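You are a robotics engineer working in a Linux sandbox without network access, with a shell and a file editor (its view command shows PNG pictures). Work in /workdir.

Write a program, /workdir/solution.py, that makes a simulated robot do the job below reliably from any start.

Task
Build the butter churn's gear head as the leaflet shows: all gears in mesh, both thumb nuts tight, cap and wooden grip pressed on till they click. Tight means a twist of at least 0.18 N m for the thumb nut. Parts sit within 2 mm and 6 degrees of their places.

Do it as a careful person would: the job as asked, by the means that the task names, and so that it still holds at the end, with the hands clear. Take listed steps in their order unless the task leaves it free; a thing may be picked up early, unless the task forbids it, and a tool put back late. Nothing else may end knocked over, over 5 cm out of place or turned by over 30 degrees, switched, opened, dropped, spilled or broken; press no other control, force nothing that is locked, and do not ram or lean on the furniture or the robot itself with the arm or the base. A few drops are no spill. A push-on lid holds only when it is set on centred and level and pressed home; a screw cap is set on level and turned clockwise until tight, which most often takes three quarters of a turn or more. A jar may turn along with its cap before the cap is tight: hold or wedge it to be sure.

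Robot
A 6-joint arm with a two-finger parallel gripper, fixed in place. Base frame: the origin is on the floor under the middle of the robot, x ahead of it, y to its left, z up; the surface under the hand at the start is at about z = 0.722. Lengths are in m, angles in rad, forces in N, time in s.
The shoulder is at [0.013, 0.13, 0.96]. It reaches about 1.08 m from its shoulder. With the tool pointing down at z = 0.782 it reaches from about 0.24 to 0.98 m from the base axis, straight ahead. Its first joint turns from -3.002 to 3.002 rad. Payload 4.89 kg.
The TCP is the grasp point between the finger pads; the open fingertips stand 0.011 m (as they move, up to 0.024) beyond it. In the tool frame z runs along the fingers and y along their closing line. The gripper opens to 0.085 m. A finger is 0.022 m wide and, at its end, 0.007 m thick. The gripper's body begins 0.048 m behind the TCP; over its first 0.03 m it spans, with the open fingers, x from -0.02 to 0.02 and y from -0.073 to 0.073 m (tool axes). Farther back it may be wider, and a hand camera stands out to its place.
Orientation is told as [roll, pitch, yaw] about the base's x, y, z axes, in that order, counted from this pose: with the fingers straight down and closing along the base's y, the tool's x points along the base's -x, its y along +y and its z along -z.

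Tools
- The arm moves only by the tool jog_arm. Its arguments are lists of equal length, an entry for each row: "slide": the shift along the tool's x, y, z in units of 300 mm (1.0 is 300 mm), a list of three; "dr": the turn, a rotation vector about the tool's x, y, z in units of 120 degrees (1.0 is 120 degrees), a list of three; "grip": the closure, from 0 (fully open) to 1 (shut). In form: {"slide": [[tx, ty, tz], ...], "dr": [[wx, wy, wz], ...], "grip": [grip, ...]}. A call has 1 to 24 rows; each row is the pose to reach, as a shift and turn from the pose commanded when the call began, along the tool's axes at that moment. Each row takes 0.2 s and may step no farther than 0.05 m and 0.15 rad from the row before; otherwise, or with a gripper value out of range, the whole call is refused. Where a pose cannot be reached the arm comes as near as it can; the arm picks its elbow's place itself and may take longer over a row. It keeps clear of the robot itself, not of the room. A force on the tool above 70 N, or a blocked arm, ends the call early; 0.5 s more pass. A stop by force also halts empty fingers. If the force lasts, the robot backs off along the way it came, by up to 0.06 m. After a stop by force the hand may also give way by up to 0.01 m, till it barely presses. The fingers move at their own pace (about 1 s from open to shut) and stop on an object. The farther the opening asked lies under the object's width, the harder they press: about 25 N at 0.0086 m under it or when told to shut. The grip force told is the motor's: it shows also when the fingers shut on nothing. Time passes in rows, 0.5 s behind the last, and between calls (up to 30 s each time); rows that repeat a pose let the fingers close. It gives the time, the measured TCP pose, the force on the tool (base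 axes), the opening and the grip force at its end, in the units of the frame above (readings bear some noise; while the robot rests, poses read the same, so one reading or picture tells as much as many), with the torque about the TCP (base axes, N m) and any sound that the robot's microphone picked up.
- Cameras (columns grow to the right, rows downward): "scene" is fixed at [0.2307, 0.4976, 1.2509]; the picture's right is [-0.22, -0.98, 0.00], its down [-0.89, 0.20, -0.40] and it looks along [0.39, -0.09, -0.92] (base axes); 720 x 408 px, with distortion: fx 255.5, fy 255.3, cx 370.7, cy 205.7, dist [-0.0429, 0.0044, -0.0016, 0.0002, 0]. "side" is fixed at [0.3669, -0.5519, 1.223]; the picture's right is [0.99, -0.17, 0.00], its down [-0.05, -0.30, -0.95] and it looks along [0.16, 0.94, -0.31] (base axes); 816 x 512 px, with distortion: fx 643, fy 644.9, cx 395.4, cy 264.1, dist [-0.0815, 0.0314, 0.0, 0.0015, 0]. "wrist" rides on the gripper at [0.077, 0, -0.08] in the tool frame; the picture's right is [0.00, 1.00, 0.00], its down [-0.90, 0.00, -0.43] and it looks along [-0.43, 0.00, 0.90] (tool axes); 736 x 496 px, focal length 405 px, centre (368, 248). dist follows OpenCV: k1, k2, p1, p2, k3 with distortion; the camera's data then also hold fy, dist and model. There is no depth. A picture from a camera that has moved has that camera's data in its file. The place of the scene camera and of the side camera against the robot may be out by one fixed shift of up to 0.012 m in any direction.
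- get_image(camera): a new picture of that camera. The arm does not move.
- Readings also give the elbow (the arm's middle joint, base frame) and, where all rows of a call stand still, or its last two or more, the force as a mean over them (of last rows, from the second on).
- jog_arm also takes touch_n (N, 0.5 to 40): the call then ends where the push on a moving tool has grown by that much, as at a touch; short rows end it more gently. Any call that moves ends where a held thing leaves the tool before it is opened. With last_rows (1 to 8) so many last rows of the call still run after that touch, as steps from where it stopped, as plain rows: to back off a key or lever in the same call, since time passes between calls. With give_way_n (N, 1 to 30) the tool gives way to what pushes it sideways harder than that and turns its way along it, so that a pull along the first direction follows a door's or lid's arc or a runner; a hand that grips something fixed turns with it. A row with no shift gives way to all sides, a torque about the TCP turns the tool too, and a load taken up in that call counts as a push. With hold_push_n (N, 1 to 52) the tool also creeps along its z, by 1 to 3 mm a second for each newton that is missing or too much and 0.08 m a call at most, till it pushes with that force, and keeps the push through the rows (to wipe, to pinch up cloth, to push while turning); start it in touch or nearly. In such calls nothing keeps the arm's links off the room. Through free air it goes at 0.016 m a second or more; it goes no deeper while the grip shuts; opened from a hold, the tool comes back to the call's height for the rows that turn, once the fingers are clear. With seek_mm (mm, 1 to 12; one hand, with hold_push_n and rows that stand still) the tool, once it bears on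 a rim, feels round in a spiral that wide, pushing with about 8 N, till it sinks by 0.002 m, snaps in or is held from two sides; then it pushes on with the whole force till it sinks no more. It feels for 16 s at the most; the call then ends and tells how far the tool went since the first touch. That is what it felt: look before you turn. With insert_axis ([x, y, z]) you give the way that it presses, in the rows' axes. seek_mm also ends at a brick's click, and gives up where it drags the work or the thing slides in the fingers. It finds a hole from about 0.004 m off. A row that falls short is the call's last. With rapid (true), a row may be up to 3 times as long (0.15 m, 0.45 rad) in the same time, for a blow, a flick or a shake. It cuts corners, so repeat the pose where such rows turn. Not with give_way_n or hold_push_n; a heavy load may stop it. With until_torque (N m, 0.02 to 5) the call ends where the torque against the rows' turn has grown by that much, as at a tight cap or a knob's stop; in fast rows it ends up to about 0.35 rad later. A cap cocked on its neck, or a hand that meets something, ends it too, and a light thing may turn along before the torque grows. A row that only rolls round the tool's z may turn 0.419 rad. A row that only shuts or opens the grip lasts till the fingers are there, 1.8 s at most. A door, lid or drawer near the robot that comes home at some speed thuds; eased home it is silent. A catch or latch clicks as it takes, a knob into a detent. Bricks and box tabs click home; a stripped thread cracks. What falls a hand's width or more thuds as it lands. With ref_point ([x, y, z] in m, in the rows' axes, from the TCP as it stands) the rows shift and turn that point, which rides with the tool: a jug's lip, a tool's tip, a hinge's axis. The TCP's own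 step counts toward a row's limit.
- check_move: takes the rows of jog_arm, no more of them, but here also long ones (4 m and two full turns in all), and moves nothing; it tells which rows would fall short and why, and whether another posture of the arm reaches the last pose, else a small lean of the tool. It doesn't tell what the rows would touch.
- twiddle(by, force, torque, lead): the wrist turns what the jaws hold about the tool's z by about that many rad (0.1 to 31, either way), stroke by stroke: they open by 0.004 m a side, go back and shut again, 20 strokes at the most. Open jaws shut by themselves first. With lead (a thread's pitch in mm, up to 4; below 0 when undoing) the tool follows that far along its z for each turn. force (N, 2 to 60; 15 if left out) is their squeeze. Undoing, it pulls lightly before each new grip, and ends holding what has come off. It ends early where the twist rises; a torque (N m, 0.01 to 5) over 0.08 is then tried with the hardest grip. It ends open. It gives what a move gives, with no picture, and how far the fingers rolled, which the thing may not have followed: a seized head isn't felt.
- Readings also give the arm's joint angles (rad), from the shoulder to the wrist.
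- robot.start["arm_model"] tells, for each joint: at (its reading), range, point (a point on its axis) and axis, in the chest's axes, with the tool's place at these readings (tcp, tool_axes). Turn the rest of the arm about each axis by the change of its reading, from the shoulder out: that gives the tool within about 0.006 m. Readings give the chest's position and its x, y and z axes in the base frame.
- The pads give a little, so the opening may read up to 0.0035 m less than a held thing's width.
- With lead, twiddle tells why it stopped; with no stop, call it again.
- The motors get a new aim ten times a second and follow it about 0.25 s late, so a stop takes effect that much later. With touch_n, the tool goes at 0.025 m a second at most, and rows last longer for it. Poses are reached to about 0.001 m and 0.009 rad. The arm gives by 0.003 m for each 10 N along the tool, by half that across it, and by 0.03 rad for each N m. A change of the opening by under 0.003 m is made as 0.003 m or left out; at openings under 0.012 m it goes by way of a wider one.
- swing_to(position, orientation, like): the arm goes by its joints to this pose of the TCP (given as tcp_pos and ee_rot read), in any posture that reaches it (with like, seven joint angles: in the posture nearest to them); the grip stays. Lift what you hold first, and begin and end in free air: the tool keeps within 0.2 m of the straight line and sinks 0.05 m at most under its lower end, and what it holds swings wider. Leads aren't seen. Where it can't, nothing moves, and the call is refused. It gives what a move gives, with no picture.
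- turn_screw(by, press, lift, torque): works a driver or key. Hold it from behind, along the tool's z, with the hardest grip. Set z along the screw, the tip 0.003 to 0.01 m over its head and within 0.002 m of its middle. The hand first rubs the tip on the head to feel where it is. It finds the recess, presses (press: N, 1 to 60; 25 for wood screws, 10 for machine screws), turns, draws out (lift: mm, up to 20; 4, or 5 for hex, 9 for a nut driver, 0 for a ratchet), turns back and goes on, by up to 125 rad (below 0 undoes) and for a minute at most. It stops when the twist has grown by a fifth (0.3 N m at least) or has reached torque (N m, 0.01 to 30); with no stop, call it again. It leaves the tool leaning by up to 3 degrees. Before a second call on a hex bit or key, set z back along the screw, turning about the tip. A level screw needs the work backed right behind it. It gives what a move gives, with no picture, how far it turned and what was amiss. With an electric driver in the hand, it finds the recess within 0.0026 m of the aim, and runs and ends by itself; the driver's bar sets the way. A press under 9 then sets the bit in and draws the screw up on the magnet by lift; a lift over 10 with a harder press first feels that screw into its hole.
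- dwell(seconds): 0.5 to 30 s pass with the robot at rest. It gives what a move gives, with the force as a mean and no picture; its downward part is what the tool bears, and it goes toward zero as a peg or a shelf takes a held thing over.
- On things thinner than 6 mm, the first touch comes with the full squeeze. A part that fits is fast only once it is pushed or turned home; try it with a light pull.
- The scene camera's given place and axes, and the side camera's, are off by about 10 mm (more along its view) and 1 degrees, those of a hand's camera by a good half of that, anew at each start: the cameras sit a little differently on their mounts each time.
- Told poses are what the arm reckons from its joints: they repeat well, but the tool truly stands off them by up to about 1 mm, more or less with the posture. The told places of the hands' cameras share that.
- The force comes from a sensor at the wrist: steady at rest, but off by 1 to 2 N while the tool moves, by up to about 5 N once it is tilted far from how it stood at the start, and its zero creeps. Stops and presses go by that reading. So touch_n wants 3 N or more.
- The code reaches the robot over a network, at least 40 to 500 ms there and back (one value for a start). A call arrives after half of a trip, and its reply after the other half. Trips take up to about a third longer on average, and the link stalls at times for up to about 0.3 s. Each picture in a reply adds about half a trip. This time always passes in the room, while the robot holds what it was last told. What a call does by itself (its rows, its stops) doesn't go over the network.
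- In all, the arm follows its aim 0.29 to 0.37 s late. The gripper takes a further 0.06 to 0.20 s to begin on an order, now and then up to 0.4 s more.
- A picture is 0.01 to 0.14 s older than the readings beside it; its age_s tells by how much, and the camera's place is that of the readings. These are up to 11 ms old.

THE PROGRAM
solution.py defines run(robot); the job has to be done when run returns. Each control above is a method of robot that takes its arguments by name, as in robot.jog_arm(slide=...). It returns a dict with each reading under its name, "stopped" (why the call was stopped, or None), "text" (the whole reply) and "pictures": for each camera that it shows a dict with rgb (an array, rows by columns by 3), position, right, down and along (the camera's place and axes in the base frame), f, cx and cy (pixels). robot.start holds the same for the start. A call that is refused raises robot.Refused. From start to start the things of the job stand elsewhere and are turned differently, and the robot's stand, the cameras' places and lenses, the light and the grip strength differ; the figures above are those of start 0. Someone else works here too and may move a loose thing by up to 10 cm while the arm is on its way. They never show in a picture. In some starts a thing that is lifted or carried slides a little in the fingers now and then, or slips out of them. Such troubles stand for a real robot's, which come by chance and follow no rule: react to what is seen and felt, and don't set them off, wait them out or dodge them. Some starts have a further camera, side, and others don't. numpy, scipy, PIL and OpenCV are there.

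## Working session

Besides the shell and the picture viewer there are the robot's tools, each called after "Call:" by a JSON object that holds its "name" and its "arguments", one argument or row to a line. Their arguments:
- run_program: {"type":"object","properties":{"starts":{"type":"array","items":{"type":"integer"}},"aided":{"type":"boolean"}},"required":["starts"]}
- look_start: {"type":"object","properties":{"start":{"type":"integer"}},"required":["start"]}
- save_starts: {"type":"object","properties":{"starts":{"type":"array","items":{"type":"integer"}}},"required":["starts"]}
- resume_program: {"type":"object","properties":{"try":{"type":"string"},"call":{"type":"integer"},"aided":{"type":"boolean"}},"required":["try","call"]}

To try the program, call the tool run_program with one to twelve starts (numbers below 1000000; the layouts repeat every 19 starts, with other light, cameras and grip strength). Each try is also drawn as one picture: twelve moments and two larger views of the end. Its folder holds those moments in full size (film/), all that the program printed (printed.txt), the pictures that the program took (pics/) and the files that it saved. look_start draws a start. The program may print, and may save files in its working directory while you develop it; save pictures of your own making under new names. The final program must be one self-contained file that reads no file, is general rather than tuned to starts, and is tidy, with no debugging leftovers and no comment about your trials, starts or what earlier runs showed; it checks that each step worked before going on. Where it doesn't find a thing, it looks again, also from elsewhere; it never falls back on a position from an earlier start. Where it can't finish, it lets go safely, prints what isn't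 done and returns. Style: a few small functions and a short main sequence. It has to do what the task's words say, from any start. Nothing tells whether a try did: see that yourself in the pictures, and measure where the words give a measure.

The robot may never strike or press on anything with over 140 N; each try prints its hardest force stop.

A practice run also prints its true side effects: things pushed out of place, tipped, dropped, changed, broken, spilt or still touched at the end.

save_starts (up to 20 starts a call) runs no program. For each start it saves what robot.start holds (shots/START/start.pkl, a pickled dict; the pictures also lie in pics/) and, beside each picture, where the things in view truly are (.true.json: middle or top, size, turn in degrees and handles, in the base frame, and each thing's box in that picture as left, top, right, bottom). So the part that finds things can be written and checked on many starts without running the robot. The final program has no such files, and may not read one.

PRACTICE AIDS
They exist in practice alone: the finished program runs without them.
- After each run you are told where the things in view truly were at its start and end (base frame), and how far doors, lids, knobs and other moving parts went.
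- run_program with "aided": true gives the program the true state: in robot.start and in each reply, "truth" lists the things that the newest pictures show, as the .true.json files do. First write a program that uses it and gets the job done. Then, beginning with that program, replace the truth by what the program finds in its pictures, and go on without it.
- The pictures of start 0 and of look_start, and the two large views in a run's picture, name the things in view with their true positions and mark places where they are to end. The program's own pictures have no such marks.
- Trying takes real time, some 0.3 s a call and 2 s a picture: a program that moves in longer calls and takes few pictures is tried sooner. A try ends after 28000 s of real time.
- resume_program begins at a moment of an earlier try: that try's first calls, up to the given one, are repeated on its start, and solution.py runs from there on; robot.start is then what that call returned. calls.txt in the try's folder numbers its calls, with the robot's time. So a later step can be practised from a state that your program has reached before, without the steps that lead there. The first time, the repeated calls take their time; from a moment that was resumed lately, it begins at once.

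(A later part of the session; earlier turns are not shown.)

```bash
cd /workdir; cat src/a_geometry.py src/b_shapes.py
```

```text
"""Assembles the butter churn's gear head with the hand camera and the wrist's force sensor.

Lengths are in mm and angles in rad. A pose is a 4 x 4 matrix. A part's origin is the middle of
its underside, with z along its bore; the case's x runs along its pins, towards the pinions.
"""
import re
from collections import Counter
from contextlib import suppress
from dataclasses import dataclass
from functools import cache, cached_property
from itertools import cycle, product

import cv2
import numpy as np
from scipy.linalg import block_diag
from scipy.optimize import least_squares
from scipy.spatial.distance import cdist
from scipy.spatial.transform import Rotation

X, Y, Z = np.eye(3)
TABLE = 722.0
BORE = 4.12                                         # the radius of a bore at its chamfer
WIDE_OPEN, EMPTY = 85.3, 5                          # openings of the gripper
FULL_STRETCH = 811
TIGHT = 0.25                                        # N m
LEVEL = np.array([1, 1, 1e-3, 1e-5, 1e-5, 0.004])   # doubt in the pose of a thing that stands level
DOWN = np.diag([-1.0, 1.0, -1.0])


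class Trouble(Exception):
    """A step went wrong in a way that a fresh look and another try may mend."""


# ---------------------------------------------------------------- poses

def unit(v):
    return v / (np.linalg.norm(v, axis=-1, keepdims=True) + 1e-12)


def turn(rotvec):
    return Rotation.from_rotvec(rotvec).as_matrix()


def frame(place=(0, 0, 0), axes=np.eye(3)):
    pose = np.eye(4)
    pose[:3, :3], pose[:3, 3] = axes, place
    return pose


def spin(angle, axis=Z):
    return frame(axes=turn(axis * angle))


def inv(pose):
    return frame(-pose[:3, :3].T @ pose[:3, 3], pose[:3, :3].T)


def apply(pose, points):
    return points @ pose[:3, :3].T + pose[:3, 3]


def nudge(pose, step):
    """The pose after a shift and a turn (six numbers) along its own axes."""
    return pose @ frame(step[:3], turn(step[3:]))


def between(first, second):
    """The step that nudges the first pose into the second."""
    step = inv(first) @ second
    return np.r_[step[:3, 3], Rotation.from_matrix(step[:3, :3]).as_rotvec()]


def swing(start, end):
    """The rotation vector of the shortest turn from one direction to another."""
    axis = np.cross(start, end)
    return unit(axis) * np.arctan2(np.linalg.norm(axis), start @ end)


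def angle_between(a, b):
    return np.arccos(np.clip(unit(a) @ unit(b), -1, 1))


def heading_of(point):
    return np.arctan2(point[1], point[0])


def wrap(angle, period=2 * np.pi):
    return (angle + period / 2) % period - period / 2


def span(reach, step):
    return np.arange(-round(reach / step), round(reach / step) + 1) * step


def circle(count):
    return np.arange(count) * 2 * np.pi / count


def grid(*axes):
    return np.stack(np.meshgrid(*axes, indexing="ij"), -1).reshape(-1, len(axes))


# ---------------------------------------------------------------- shapes

class Shape:
    """A body of cones and boxes that stand along z, with the edges that a camera can see."""

    def __init__(self, pitch=2.0):
        self.pitch, self.cones, self.boxes, self.flanks = pitch, [], [], []
        self.points = self.tangents = self.skin = np.zeros((0, 3))

    def spread(self, length, least=2):
        count = max(least, round(length / self.pitch))
        return (np.arange(count) + 0.5) / count

    def edge(self, points, tangents):
        self.points = np.vstack([self.points, points])
        self.tangents = np.vstack([self.tangents, np.broadcast_to(tangents, points.shape)])
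        return self

    def line(self, a, b):
        way = np.subtract(b, a)
        return self.edge(a + np.outer(self.spread(np.linalg.norm(way)), way), unit(way))

    def ring(self, z, r, x=0.0):
        a = 2 * np.pi * self.spread(2 * np.pi * r, 14)
        return self.edge(np.c_[x + r * np.cos(a), r * np.sin(a), z + 0 * a],
                         np.c_[-np.sin(a), np.cos(a), 0 * a])

    def square(self, z, half):
        corners = [(half, half, z), (-half, half, z), (-half, -half, z), (half, -half, z)]
        for k in range(4):
            self.line(corners[k - 1], corners[k])
        return self

    def gear(self, teeth):
        """Adds a wheel with pointed teeth."""
        root, tip = 1.25 * teeth - 3.1, 1.25 * teeth + 2.4
        for angle, side, z in grid(circle(teeth), (-1, 1), (1.5, 6.5)):
            self.line(*apply(spin(angle), np.array([(root + 0.4, 2.2 * side, z), (tip, 0.9 * side, z)])))
        return self.block((0, root), (8, root)).block((2, tip + 0.2), (6, tip + 0.2)).ring(8, root).ring(0, root).ring(0, BORE)

    def lathe(self, *profile, x=0.0, rings=True, flanks=True):
        """Adds a turned body, given as pairs of height and radius."""
        for (z0, r0), (z1, r1) in zip(profile, profile[1:]):
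            self.cones.append((x, z0, r0, z1, r1))
            if flanks:
                self.flanks.append(self.cones[-1])
            k, a = grid(np.linspace(0, 1, int((z1 - z0) / 5) + 2), circle(int(1.5 * r0) + 4)).T
            r = r0 + (r1 - r0) * k
            self.skin = np.vstack([self.skin, np.c_[x + r * np.cos(a), r * np.sin(a), z0 + (z1 - z0) * k]])
        for z, r in profile if rings else ():
            self.ring(z, r, x)
        return self

    def block(self, *profile, x=0.0):
        """Adds a turned body that has no clear outline."""
        return self.lathe(*profile, x=x, rings=False, flanks=False)

    def box(self, low, high, edges=True):
        low, high = np.minimum(low, high), np.maximum(low, high)
        self.boxes.append(((low + high) / 2, (high - low) / 2))
        cells = grid(*(np.linspace(a, b, int((b - a) / 8) + 2) for a, b in zip(low, high)))
        self.skin = np.vstack([self.skin, cells[((cells == low) | (cells == high)).any(1)]])
        for corner in grid(*zip(low, high)) if edges else ():
            for k in np.flatnonzero(corner == low):
                self.line(corner, np.where(np.arange(3) == k, high, corner))
        return self

    @cached_property
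    def corners(self):
        return np.vstack([middle + half * grid(*[(-1, 1)] * 3) for middle, half in self.boxes])

    def outline(self, eye):
        """Points and tangents of the edges and of the round flanks as seen from the eye."""
        points, tangents = [self.points], [self.tangents]
        for x, z0, r0, z1, r1 in self.flanks:
            slope, k = (r1 - r0) / (z1 - z0), self.spread(z1 - z0, 1)
            cosine = (r0 + slope * (eye[2] - z0)) / max(np.hypot(eye[0] - x, eye[1]), 1e-6)
            for side in (-1, 1) if abs(cosine) < 1 else ():
                a, r = np.arctan2(eye[1], eye[0] - x) + side * np.arccos(cosine), r0 + (r1 - r0) * k
                points.append(np.c_[x + r * np.cos(a), r * np.sin(a), z0 + (z1 - z0) * k])
                tangents.append(np.tile(unit(np.r_[slope * np.cos(a), slope * np.sin(a), 1]), (len(k), 1)))
        return np.vstack(points), np.vstack(tangents)

    def distance(self, points):
        """Roughly how far each point is from the body; below zero inside it."""
        x, y, z = np.moveaxis(points.astype(np.float32), -1, 0)
        gap = np.full(x.shape, 1e3, np.float32)
        for cx, z0, r0, z1, r1 in self.cones:
            radial = np.hypot(x - cx, y) - r0 - (r1 - r0) * np.clip((z - z0) / (z1 - z0), 0, 1)
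            gap = np.minimum(gap, np.maximum(radial, np.maximum(z0 - z, z - z1)))
        for (cx, cy, cz), (hx, hy, hz) in self.boxes:
            gap = np.minimum(gap, np.maximum(np.maximum(abs(x - cx) - hx, abs(y - cy) - hy), abs(z - cz) - hz))
        return gap

    def tops(self, points):
        """Yields the height of each upper face that could bear a part, and which points lie within its outline."""
        for middle, half in self.boxes:
            yield middle[2] + half[2], (abs(points[..., :2] - middle[:2]) < half[:2]).all(-1)
        for x, _, _, z, r in self.cones:
            if r > 6:
                yield z, np.hypot(points[..., 0] - x, points[..., 1]) < r

    def hides(self, points, eye, margin=-0.02):
        """Which of the points the body hides from the eye."""
        middle, reach = (self.skin.min(0) + self.skin.max(0)) / 2, np.linalg.norm(np.ptp(self.skin, axis=0)) / 2
        way = unit(eye - points)
        steps = np.maximum(((middle - points) * way).sum(1) - reach, 0)[:, None] + np.r_[0.6, 1.5, 3:min(2 * reach, 200):2.5]
        return (self.distance(points[:, None] + way[:, None] * steps[..., None]) < margin).any(1)


class Group(Shape):
    """Several things taken as one body."""

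    def __init__(self, things):
        self.members = [(thing.kind.shape, thing.pose, inv(thing.pose)) for thing in things]
        self.boxes, self.cones = things[0].kind.shape.boxes, []
        self.points = np.vstack([apply(pose, shape.points) for shape, pose, _ in self.members])
        self.skin = np.vstack([apply(pose, shape.skin) for shape, pose, _ in self.members])

    def outline(self, eye):
        outlines = [(pose, *shape.outline(apply(back, eye))) for shape, pose, back in self.members]
        return (np.vstack([apply(pose, points) for pose, points, _ in outlines]),
                np.vstack([tangents @ pose[:3, :3].T for pose, _, tangents in outlines]))

    def distance(self, points):
        return np.min([shape.distance(apply(back, points)) for shape, _, back in self.members], axis=0)


def finger_length(opening):
    """How far the fingertips stand beyond the TCP."""
    return np.sqrt(57.15 ** 2 - (opening / 2 - 5) ** 2) - 32.1


@cache
def hand_shape(opening, play=0):
    """The gripper with its camera, in the tool's frame; each finger may move outwards by the play."""
    hand, tip, inner, y = Shape(), finger_length(opening), opening / 2, opening / 2 + play
    for s in (-1, 1):
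        hand.box((-11, s * inner, tip - 38), (11, s * (y + 7), tip), False)
        hand.box((-8, s * inner, tip - 45), (8, s * (y + 14), tip - 6), False)
        hand.box((-14, s * inner, -48), (14, s * (y + 18), tip - 34), False)
        hand.box((-14, s * inner, -48), (14, s * min(y + 36, 73), tip - 44), False)
    hand.box((-20, -73, -80), (20, 73, -48), False)
    hand.box((-58, -25, -108), (104, 25, -68), False)
    return hand.block((-240, 42), (-78, 42))


def pad_shape(opening):
    """The light side faces of the finger pads, which the camera always sees."""
    pads, tip = Shape(), finger_length(opening)
    for s in (-1, 1):
        inner, outer = s * (opening / 2 + 1.75), s * (opening / 2 + 6.85)
        corners = [(11, inner, tip - 36.9), (11, inner, tip - 2.3), (11, outer, tip - 2.3), (11, outer, tip - 36.9)]
        for k in range(4):
            pads.line(corners[k - 1], corners[k])
    return pads.box((0, 0, 0), (1, 1, 1), False)


PLATE = 21.0
STUD_A, AXLE, PIN_3, PIN_4, PIN_5, STUD_B = -104.9, -52.9, -2.5, 40.3, 70.6, 104.9
PIN_TOPS = {STUD_A: 71.5, AXLE: 99.2, PIN_3: 51.5, PIN_4: 51.5, PIN_5: 51.5, STUD_B: 71.5}
CRANK_ARM = 82.0
GRIP_ON_CRANK = frame((CRANK_ARM, 0, 11.7))


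def case_shape():
    case = Shape().box((-125, -52, 0), (125, 52, PLATE), False)
    for x, top in PIN_TOPS.items():
        case.lathe((PLATE, 3), (top - 1, 3), x=x).block((top - 1, 3), (top, 2), x=x)
    return case


def board_shape():
    """The work board with its pegs and the two blocks that the bridge lies on."""
    board = Shape(6).box((-470, -260, 0), (470, 260, 9))
    for x in (223, 353):
        board.box((x - 6, -83, 9), (x + 6, -37, 21), False)
    for x, y in (-232, -72), (187, -132), (242, -132), (302, -132), (362, -132):
        board.box((x - 3, y - 3, 9), (x + 3, y + 3, 19), False)
    board.skin = np.vstack([board.points, board.skin[board.skin[:, 2] > 9]])
    return board


def tube(radius, height):
    return Shape().lathe((0, radius), (height, radius)).ring(height, BORE).ring(0, BORE)


@dataclass(eq=False)
class Waist:
    """A place where a part can be gripped. The fingers close along the y of its pose."""
    pose: np.ndarray
    width: float
    length: float         # along z, over which the pads may bear
    ways: int = 0


@dataclass(eq=False)
class Kind:
    name: str
    shape: Shape
    width: float = 0      # across the place where it is gripped
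    band: tuple = ()      # the heights between which the pads may bear
    colour: tuple = ()    # as View.colours tells it
    ways: int = 0         # in how many turns it can be gripped; 0 for any
    teeth: int = 0

    @cached_property
    def size(self):
        return np.ptp(self.shape.skin, axis=0)

    @cached_property
    def middle(self):
        return self.shape.skin.min(0) + self.size / 2

    @cached_property
    def waists(self):
        """The usual place to grip it, and one for when it lies badly: a gear's rim or a round part's two ends."""
        usual = Waist(frame((self.middle[0] * (self is CRANK), 0, np.mean(self.band))), self.width, np.ptp(self.band), self.ways)
        if self.teeth:
            return [usual, Waist(frame(4 * Z), self.size[0], 8)]
        return [usual] if self.ways else [usual, Waist(frame(self.middle, np.c_[Y, Z, X]), self.size[2], 9)]


BOARD = Kind("work board", board_shape())
LEAFLET = Kind("leaflet", Shape().box((-213, 0, 0), (213, 8, 302), False))
LEAFLET_ON_BOARD = frame((0, 64, 9)) @ spin(-0.47, X)
BRIDGE_ON_BOARD = frame((290, -60, 21))
CASE = Kind("gear case", case_shape())
BUSH = Kind("wide bush", tube(11, 11), 22, (0, 11), (-0.2, -0.65, 0.6))
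COLLAR = Kind("collar", tube(8, 14), 16, (0, 14), (0.45, -0.03, 0.03))
PILLAR = Kind("pillar", tube(9, 32), 18, (0, 32), (-1.35, 0.07, 0.03))
PINION = Kind("pinion", Shape().gear(12).lathe((8, 9), (17, 9)).ring(17, BORE), 18, (8, 17), (-0.2, 0.03, 0.05), teeth=12)
DOUBLE = Kind("double gear", Shape().gear(22).block((8, 17.4), (22, 17.4)).lathe((22, 10), (31, 10)).ring(31, BORE),
              20, (22, 31), (-0.9, 0.4, 1.15), teeth=22)
DRIVE = Kind("drive gear", Shape().gear(28).lathe((8, 11.3), (44.5, 11.3)).box((-7.3, -7.3, 44.5), (7.3, 7.3, 57))
             .square(57, 3.7), 14.6, (44, 57), (-0.75, 1.3, 0.2), 4, 28)
SQUARE = Kind("drive gear's square", Shape(1).box((-7.3, -7.3, 44.5), (7.3, 7.3, 57)).square(57, 3.7))
BRIDGE = Kind("bridge", Shape(3).box((-119, -19, 0), (119, 19, 6)).ring(6, 3.5, STUD_A).ring(6, 3.5, STUD_B)
              .ring(6, 12.1, AXLE), 38, (0, 6), (0.25, 0.03, 0.05), 2)
NUT = Kind("thumb nut", Shape().lathe((0, 6.7), (5, 6.7)).lathe((5, 13.5), (14, 13.5)).ring(14, BORE).ring(0, BORE),
           27, (5, 14), (-0.7, 0.32, 1.03))
CRANK = Kind("crank", Shape().lathe((0, 16), (12, 16)).square(12, 7.8).box((12, -8.5, 0), (74, 8.5, 10.5))
             .lathe((0, 11.7), (11.7, 11.7), x=CRANK_ARM).lathe((11.7, 4), (35, 4), x=CRANK_ARM),
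             17, (0, 10.5), (-0.85, 0.07, 0.04), 2)
CAP = Kind("axle cap", Shape().lathe((0, 11), (12.5, 11)).lathe((12.5, 11), (17, 5), rings=False).ring(0, BORE),
           22, (0, 12.5), (0.15, 0.08, 0.95))
GRIP = Kind("wooden grip", Shape().lathe((0, 11), (24, 10.9), (35.3, 13.4), (46, 13.3), (52, 6.8), rings=False)
            .ring(0, 11).ring(0, 4.4).ring(46, 13.3).ring(52, 6.8), 26.8, (35.5, 45.5), (-0.25, 0.39, 0.6))
GLINT_OF_BRASS = (0.2, 0, 0.38)
TUBES = BUSH, COLLAR, PILLAR
KIT = [DRIVE, DOUBLE, CRANK, GRIP, BUSH, CAP, NUT, NUT, COLLAR, COLLAR, BRIDGE, PINION, PINION, PILLAR, PILLAR]


@dataclass(eq=False)
class Thing:
    kind: Kind
    pose: np.ndarray
    held: bool = False    # then the pose counts from the tool
    way: int = 0          # by which of its waists it is gripped

    @property
    def waist(self):
        return self.kind.waists[self.way]

    def pose_at(self, tool):
        return tool @ self.pose if self.held else self.pose

    @property
    def middle(self):
        return apply(self.pose, self.kind.middle)

    def moved(self, change):
        return Thing(self.kind, change @ self.pose)

    def overlaps(self, other):
        return other.kind.shape.distance(apply(inv(other.pose), self.middle[None])).min() < 3

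    @property
    def tilt(self):
        return angle_between(self.pose[:3, 2], Z)
```

```bash
cd /workdir; cat src/c_vision.py src/d_arm.py
```

```text
# ---------------------------------------------------------------- pictures

class Camera:
    """The hand camera: its lens and its pose in the tool's frame."""

    def __init__(self, picture, tool):
        left, _, right = np.linalg.svd(np.c_[picture["right"], picture["down"], picture["along"]])
        self.pose = self.told = inv(tool) @ frame(1000 * np.array(picture["position"]), left @ right)
        self.focal, self.centre = picture["f"], np.array([picture["cx"], picture["cy"]])

    def pixels(self, points):
        return points[..., :2] / np.maximum(points[..., 2:], 1) * self.focal + self.centre


class View:
    """A picture from the hand camera, prepared for finding edges."""

    def __init__(self, rgb, camera, tool, opening):
        self.rgb, self.camera, self.tool, self.opening = rgb, camera, tool, opening
        r, g, b = np.moveaxis(rgb.astype(np.float32), 2, 0)
        self.tones = cv2.GaussianBlur(np.dstack([(r + g + b) / 3, 0.8 * (r - g), 0.4 * (r + g) - 0.8 * b]), (0, 0), 0.7)
        gx, gy = (cv2.Sobel(self.tones, -1, k, 1 - k, scale=1 / 8) for k in (1, 0))
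        xx, yy, xy = (gx * gx).sum(2), (gy * gy).sum(2), (gx * gy).sum(2)
        weight = 1 / (xx + yy + (0.03 * (self.tones[..., 0] + 30)) ** 2)
        self.grain = cv2.GaussianBlur(np.dstack([(xx - yy) * weight, 2 * xy * weight]), (0, 0), 0.6)
        self.energy = (xx + yy) * weight
        self.covered = np.pad(np.zeros(np.subtract(r.shape, 6), np.uint8), 3, constant_values=1)
        for corners in hand_shape(round(opening)).corners.reshape(-1, 8, 3)[:9]:
            self.covered |= self.mask(apply(tool, corners))
        self.ignored, self.grey = self.covered, np.full(3, 128.0)

    @property
    def pose(self):
        return self.tool @ self.camera.pose

    def mask(self, corners):
        """The pixels that a convex body takes up."""
        seen, mask = apply(inv(self.pose), corners), np.zeros(self.rgb.shape[:2], np.uint8)
        if (seen[:, 2] > 20).any():
            hull = cv2.convexHull(self.camera.pixels(seen[seen[:, 2] > 20]).round().astype(np.int32))
            cv2.polylines(cv2.fillConvexPoly(mask, hull, 1), [hull], True, 1, 3)
        return mask

    def ignore(self, thing):
        """Keeps the thing's pixels out of searches for other things."""
        self.ignored = self.ignored | self.mask(apply(thing.pose_at(self.tool), thing.kind.shape.skin))
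        return self

    def project(self, points):
        return self.camera.pixels(apply(inv(self.pose), points))

    def shows(self, pixels):
        return self.sample(self.covered, pixels.reshape(1, -1, 2))[0] == 0

    @cached_property
    def colours(self):
        """Logarithms of lightness, of red over green and of green over blue, all zero for the view's grey."""
        logs = np.log((self.rgb + 4.0) / (self.grey + 4))
        return (logs @ np.array([[1 / 3, 1, 0], [1 / 3, -1, 1], [1 / 3, 0, -1]])).astype(np.float32)

    def warmth(self):
        """High on wood, near zero on grey and low on the blue case."""
        return self.colours[..., 1:].sum(2)

    def busyness(self):
        """High where edges of all directions meet, as on teeth and holes."""
        blurred = cv2.GaussianBlur(np.dstack([self.energy, self.grain]), (0, 0), 6)
        return blurred[..., 0] - np.hypot(blurred[..., 1], blurred[..., 2])

    def sample(self, image, pixels):
        return cv2.remap(image, pixels.astype(np.float32), None, cv2.INTER_LINEAR, borderMode=cv2.BORDER_REPLICATE)

    def edges(self, thing, others=()):
        """The thing's edge points that this view shows, with their pixels and normals."""
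        pose, shape = thing.pose_at(self.tool), thing.kind.shape
        to_camera = inv(self.pose) @ pose
        eye = inv(to_camera)[:3, 3]
        points, tangents = shape.outline(eye)
        seen = apply(to_camera, points)
        pixels = self.camera.pixels(seen)
        way = self.camera.pixels(seen + 0.05 * tangents @ to_camera[:3, :3].T) - pixels
        keep = np.linalg.norm(way, axis=1) * seen[:, 2] > 0.0125 * self.camera.focal
        keep = np.flatnonzero(keep & (self.shows(pixels) | (thing.kind.name == "pads")))
        keep = keep[~shape.hides(points[keep], eye)]
        for other in others:
            to_other = inv(other.pose_at(self.tool)) @ pose
            keep = keep[~other.kind.shape.hides(apply(to_other, points[keep]), apply(to_other, eye), 0.5)]
        return points[keep], pixels[keep], unit(way[keep, ::-1] * (-1, 1))

    def nearest_edge(self, pixels, normals, reach):
        """Offset along each normal of the likeliest edge in the picture, and its strength."""
        steps = span(np.ceil(reach) + 1.5, 0.5)
        line = pixels[:, None] + normals[:, None] * steps[:, None]
        tones = sum(self.sample(self.tones, line + k * normals[:, None, ::-1] * (1, -1)) for k in (-1.2, 0, 1.2)) / 3
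        slope = np.linalg.norm(tones[:, 2:] - tones[:, :-2], axis=2)
        before, here, after = slope[:, :-2], slope[:, 1:-1], slope[:, 2:]
        strength = here / (here + 0.05 * (tones[:, 2:-2, 0] + 30)) * ((here >= before) & (here > after))
        best = np.arange(len(pixels)), np.argmax(strength * np.exp(-0.5 * (steps[2:-2] / reach) ** 2), axis=1)
        fine = (before - after)[best] / ((before - 2 * here + after)[best] - 1e-6)
        return steps[2:-2][best[1]] + 0.25 * np.clip(fine, -1, 1), strength[best]

    def pulls(self, thing, reach, others):
        """For each edge point: how it moves with the thing and with the camera, its offset and strength."""
        points, pixels, normals = self.edges(thing, others)
        if not len(points):
            return np.zeros((0, 14))
        to_camera = inv(self.pose) @ thing.pose_at(self.tool)
        seen = apply(to_camera, points)
        rate = np.c_[normals, -(normals * seen[:, :2]).sum(1) / seen[:, 2]] * self.camera.focal / seen[:, 2:]
        own = rate @ to_camera[:3, :3]
        return np.column_stack([own, np.cross(points, own), -rate, -np.cross(seen, rate),
                                *self.nearest_edge(pixels, normals, reach)])


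def level_grid(centre, reach, step, height):
    axis = span(reach, step)
    return (grid(axis, axis, [height]) + (*centre[:2], 0)).reshape(len(axis), -1, 3)


def top_view(views, images, points):
    """The mean of the views' images at the given points; zero where no view shows them."""
    total = count = 0
    for view, image in zip(views, images):
        pixels = view.project(points)
        shown = view.sample(view.ignored, pixels) == 0
        total, count = total + view.sample(image, pixels).T * shown.T, count + shown.T
    return (total / np.maximum(count, 1)).T.astype(np.float32)


def rectangles(plan, points, half, yaws=span(np.pi / 2, 0.025)):
    """Yields the rectangles within which the plan is higher than round them, with that contrast, best first."""
    step = points[0, 1, 1] - points[0, 0, 1]
    cells, best, best_yaw = span(np.hypot(*half) + 5 * step, step), np.full(plan.shape, -1.0), np.zeros(plan.shape)
    for yaw in yaws:
        gap = (abs(grid(cells, cells) @ turn(Z * yaw)[:2, :2]) - half).max(1).reshape(len(cells), -1)
        inside, outside = abs(gap + 2.5 * step) <= 2.5 * step, abs(gap - 2.5 * step) < 2.5 * step
        score = cv2.filter2D(plan, -1, inside / inside.sum() - outside / outside.sum(), borderType=cv2.BORDER_CONSTANT)
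        best_yaw[score > best], best = yaw, np.maximum(best, score)
    while True:
        peak = np.unravel_index(best.argmax(), best.shape)
        yield best[peak], frame(points[peak], turn(Z * best_yaw[peak]))
        best[np.linalg.norm(points - points[peak], axis=2) < max(16, 0.3 * half[0])] = -1


def support(thing, views, shifts=np.zeros((1, 3)), others=()):
    """How well the pictures' edges back the thing's outline after each shift (in its parent's axes)."""
    total, count = np.zeros(len(shifts)), 0
    for view in views:
        points, _, normals = view.edges(thing, others)
        if not len(points):
            continue
        doubled = (normals @ (1, 1j)) ** 2
        rarity = 1 / (3.2 + 4 * (doubled * doubled.mean().conj()).real + (doubled ** 2 * (doubled ** 2).mean().conj()).real)
        doubled *= rarity / rarity.mean()    # all directions count alike, so that one long edge proves little
        to_camera, count = inv(view.camera.pose if thing.held else view.pose), count + len(points)
        for k in range(0, len(shifts), 2000):
            seen = apply(to_camera @ thing.pose, points) + (shifts[k:k + 2000] @ to_camera[:3, :3].T)[:, None]
            grain = view.sample(view.grain, view.camera.pixels(seen.astype(np.float32)))
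            total[k:k + 2000] += grain[..., 0] @ doubled.real + grain[..., 1] @ doubled.imag
    return total / max(count, 30, 0.1 * len(views) * len(thing.kind.shape.points))


def refine(things, views, doubts, reaches=(4, 3, 2, 1.5, 1.5), others=(), camera_doubt=None, priors=None):
    """Moves the things, and with camera_doubt the camera too, till their outlines lie on the pictures' edges."""
    camera, priors = views[0].camera, priors or [thing.pose for thing in things]
    stiffness = np.concatenate([*doubts, camera_doubt or [1e-6] * 6]) ** -2.0
    for reach in reaches:
        pulls = [np.vstack([view.pulls(thing, reach, others) for view in views]) for thing in things]
        table = np.vstack(pulls)
        rates = np.c_[block_diag(*(p[:, :6] for p in pulls)), table[:, 6:12]]
        drift = [between(prior, thing.pose) for prior, thing in zip(priors, things)]
        drift = np.concatenate([*drift, between(camera.told, camera.pose) * bool(camera_doubt)])
        step = np.zeros(len(drift))
        for _ in range(4):
            weight = (table[:, 13] / (1 + ((table[:, 12] - rates @ step) / (0.3 * reach)) ** 2)) ** 2
            step = np.linalg.solve(rates.T @ (rates * weight[:, None]) + np.diag(stiffness),
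                                   rates.T @ (weight * table[:, 12]) - stiffness * drift)
        for thing, part in zip(things, step.reshape(-1, 6)):
            thing.pose = nudge(thing.pose, part)
        if camera_doubt:
            camera.pose = nudge(camera.pose, step[-6:])


def slide(thing, views, shifts, turns=(np.eye(4),), others=()):
    """Moves the thing to the best backed of the given shifts and turns, and returns that support."""
    trials = [Thing(thing.kind, thing.pose @ change, thing.held) for change in turns]
    scores = np.array([support(trial, views, shifts, others) for trial in trials])
    best_turn, best_shift = np.unravel_index(scores.argmax(), scores.shape)
    thing.pose = frame(shifts[best_shift]) @ trials[best_turn].pose
    return scores.max()


# ---------------------------------------------------------------- the arm

def tool_axes(yaw, pitch=0.0):
    """Fingers down and turned by yaw; a pitch below zero swings them away from the camera."""
    return turn(Z * yaw) @ turn(Y * pitch) @ DOWN


def lean_and_yaw(pose):
    lean = swing(-Z, pose[:3, 2])
    level = turn(-lean) @ pose[:3, :3] @ DOWN
    return lean, np.arctan2(level[1, 0], level[0, 0])


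def posture(pose):
    """The arm's stretch, its last joint's angle and the middles of its wrist joints for a tool pose."""
    shoulder = np.array([60, 0, 960])
    wrist = pose[:3, 3] - 241.8 * pose[:3, 2] - shoulder
    heading = np.arctan2(wrist[1], wrist[0]) - np.arcsin(133.9 / max(np.hypot(*wrist[:2]), 134))
    across = np.array([-np.sin(heading), np.cos(heading), 0])
    back = unit(np.cross(across, pose[:3, 2]))
    forearm = wrist + 99.7 * back - 133.9 * across
    joints = shoulder + np.array([wrist, wrist + 99.7 * back, forearm])
    return np.linalg.norm(forearm), np.arctan2(-back @ pose[:3, 1], back @ pose[:3, 0]), joints


def reachable(pose):
    stretch, roll, _ = posture(pose)
    return 250 < stretch <= FULL_STRETCH and abs(roll) < 2.95


def raised(tool, height):
    """The tool's pose lifted to that height, and drawn in as far as the arm's reach demands."""
    tool = frame(Z * (height - tool[2, 3])) @ tool
    while posture(tool)[0] > FULL_STRETCH and np.hypot(*tool[:2, 3]) > 400:
        tool = frame(-5 * unit(tool[:3, 3] * (1, 1, 0))) @ tool
    return tool


def backed(tool, distance):
    return tool @ frame(-distance * Z)


class Arm:
    """Moves the tool to poses in the base frame and takes pictures."""

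    def __init__(self, robot):
        self.robot, self.closure, self.latched = robot, 0.0, False
        self.read(robot.start)
        self.aim = self.pose
        self.camera = Camera(robot.start["pictures"]["wrist"], self.pose)

    def read(self, reply):
        self.reply, self.opening = reply, 1000 * reply["gripper_width"]
        self.pose = frame(1000 * np.array(reply["tcp_pos"]), Rotation.from_euler("xyz", reply["ee_rot"]).as_matrix() @ DOWN)
        for sound in re.findall("snap|click|pop", str(reply.get("heard"))):
            self.latched = sound != "pop"

    def aim_here(self):
        """Takes up the measured pose as the aim, but for a slight turn that is only the arm's give."""
        give = np.linalg.norm(between(self.aim, self.pose)[3:]) < 0.015 and "measured" not in (self.reply["stopped"] or "")
        self.aim = frame(self.pose[:3, 3], (self.aim if give else self.pose)[:3, :3])

    def follow(self, path, **options):
        """Runs through the poses; returns False if the move ended early."""
        for rows in (path[first:first + 24] for first in range(0, len(path), 24)):
            steps = np.array([between(self.aim, pose) for pose in rows])
            self.read(self.robot.jog_arm(slide=(steps[:, :3] / 300).tolist(), dr=(steps[:, 3:] / np.radians(120)).tolist(),
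                                         grip=[self.closure] * len(steps), **options))
            self.aim, miss = rows[-1], np.linalg.norm(between(rows[-1], self.pose)[:3])
            if self.reply["stopped"] or miss > 1.2:
                self.aim_here()
            if self.reply["stopped"] or miss > 6:
                return False
        return True

    def path(self, start, goal, step=40.0):
        """Poses along a straight line, turning the way round that the last joint allows."""
        (lean, yaw), (end_lean, end_yaw) = lean_and_yaw(start), lean_and_yaw(goal)
        roll = posture(start)[1] - posture(goal)[1]
        change, way = roll + wrap(end_yaw - yaw - roll), goal[:3, 3] - start[:3, 3]
        count = int(max(np.linalg.norm(way) / step, (abs(change) + np.linalg.norm(end_lean - lean)) / 0.14)) + 1
        return [frame(start[:3, 3] + k * way, turn(lean + k * (end_lean - lean)) @ tool_axes(yaw + k * change))
                for k in np.arange(1, count + 1) / count]

    def move(self, *goals, step=40.0, **options):
        legs = [self.path(a, b, step) for a, b in zip((self.aim, *goals), goals)]
        return self.follow(sum(legs, []) + [goals[-1]], **options)

    def go(self, *goals, **options):
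        """A move that should meet nothing; a near miss of the last goal is made up for."""
        if not self.move(*goals, **options):
            raise Trouble(f"the arm stopped on its way ({self.reply['stopped'] or 'out of reach'})")
        if self.aim is not goals[-1]:
            self.move(goals[-1])

    def rise(self, height):
        self.move(raised(self.aim, max(height, self.aim[2, 3])), step=20)

    def set_opening(self, opening):
        self.closure = float(np.clip(1 - opening / WIDE_OPEN, 0, 1))
        self.follow([self.aim] * 2)

    def look(self):
        reply = self.robot.get_image(camera="wrist")
        return View(reply["pictures"]["wrist"]["rgb"], self.camera, self.pose, self.opening)

    def viewpoint(self, target, yaw, pitch, distance):
        """The tool pose that has the target straight before the camera."""
        axes = tool_axes(yaw, pitch)
        return frame(target - axes @ apply(self.camera.pose, Z * distance), axes)
```

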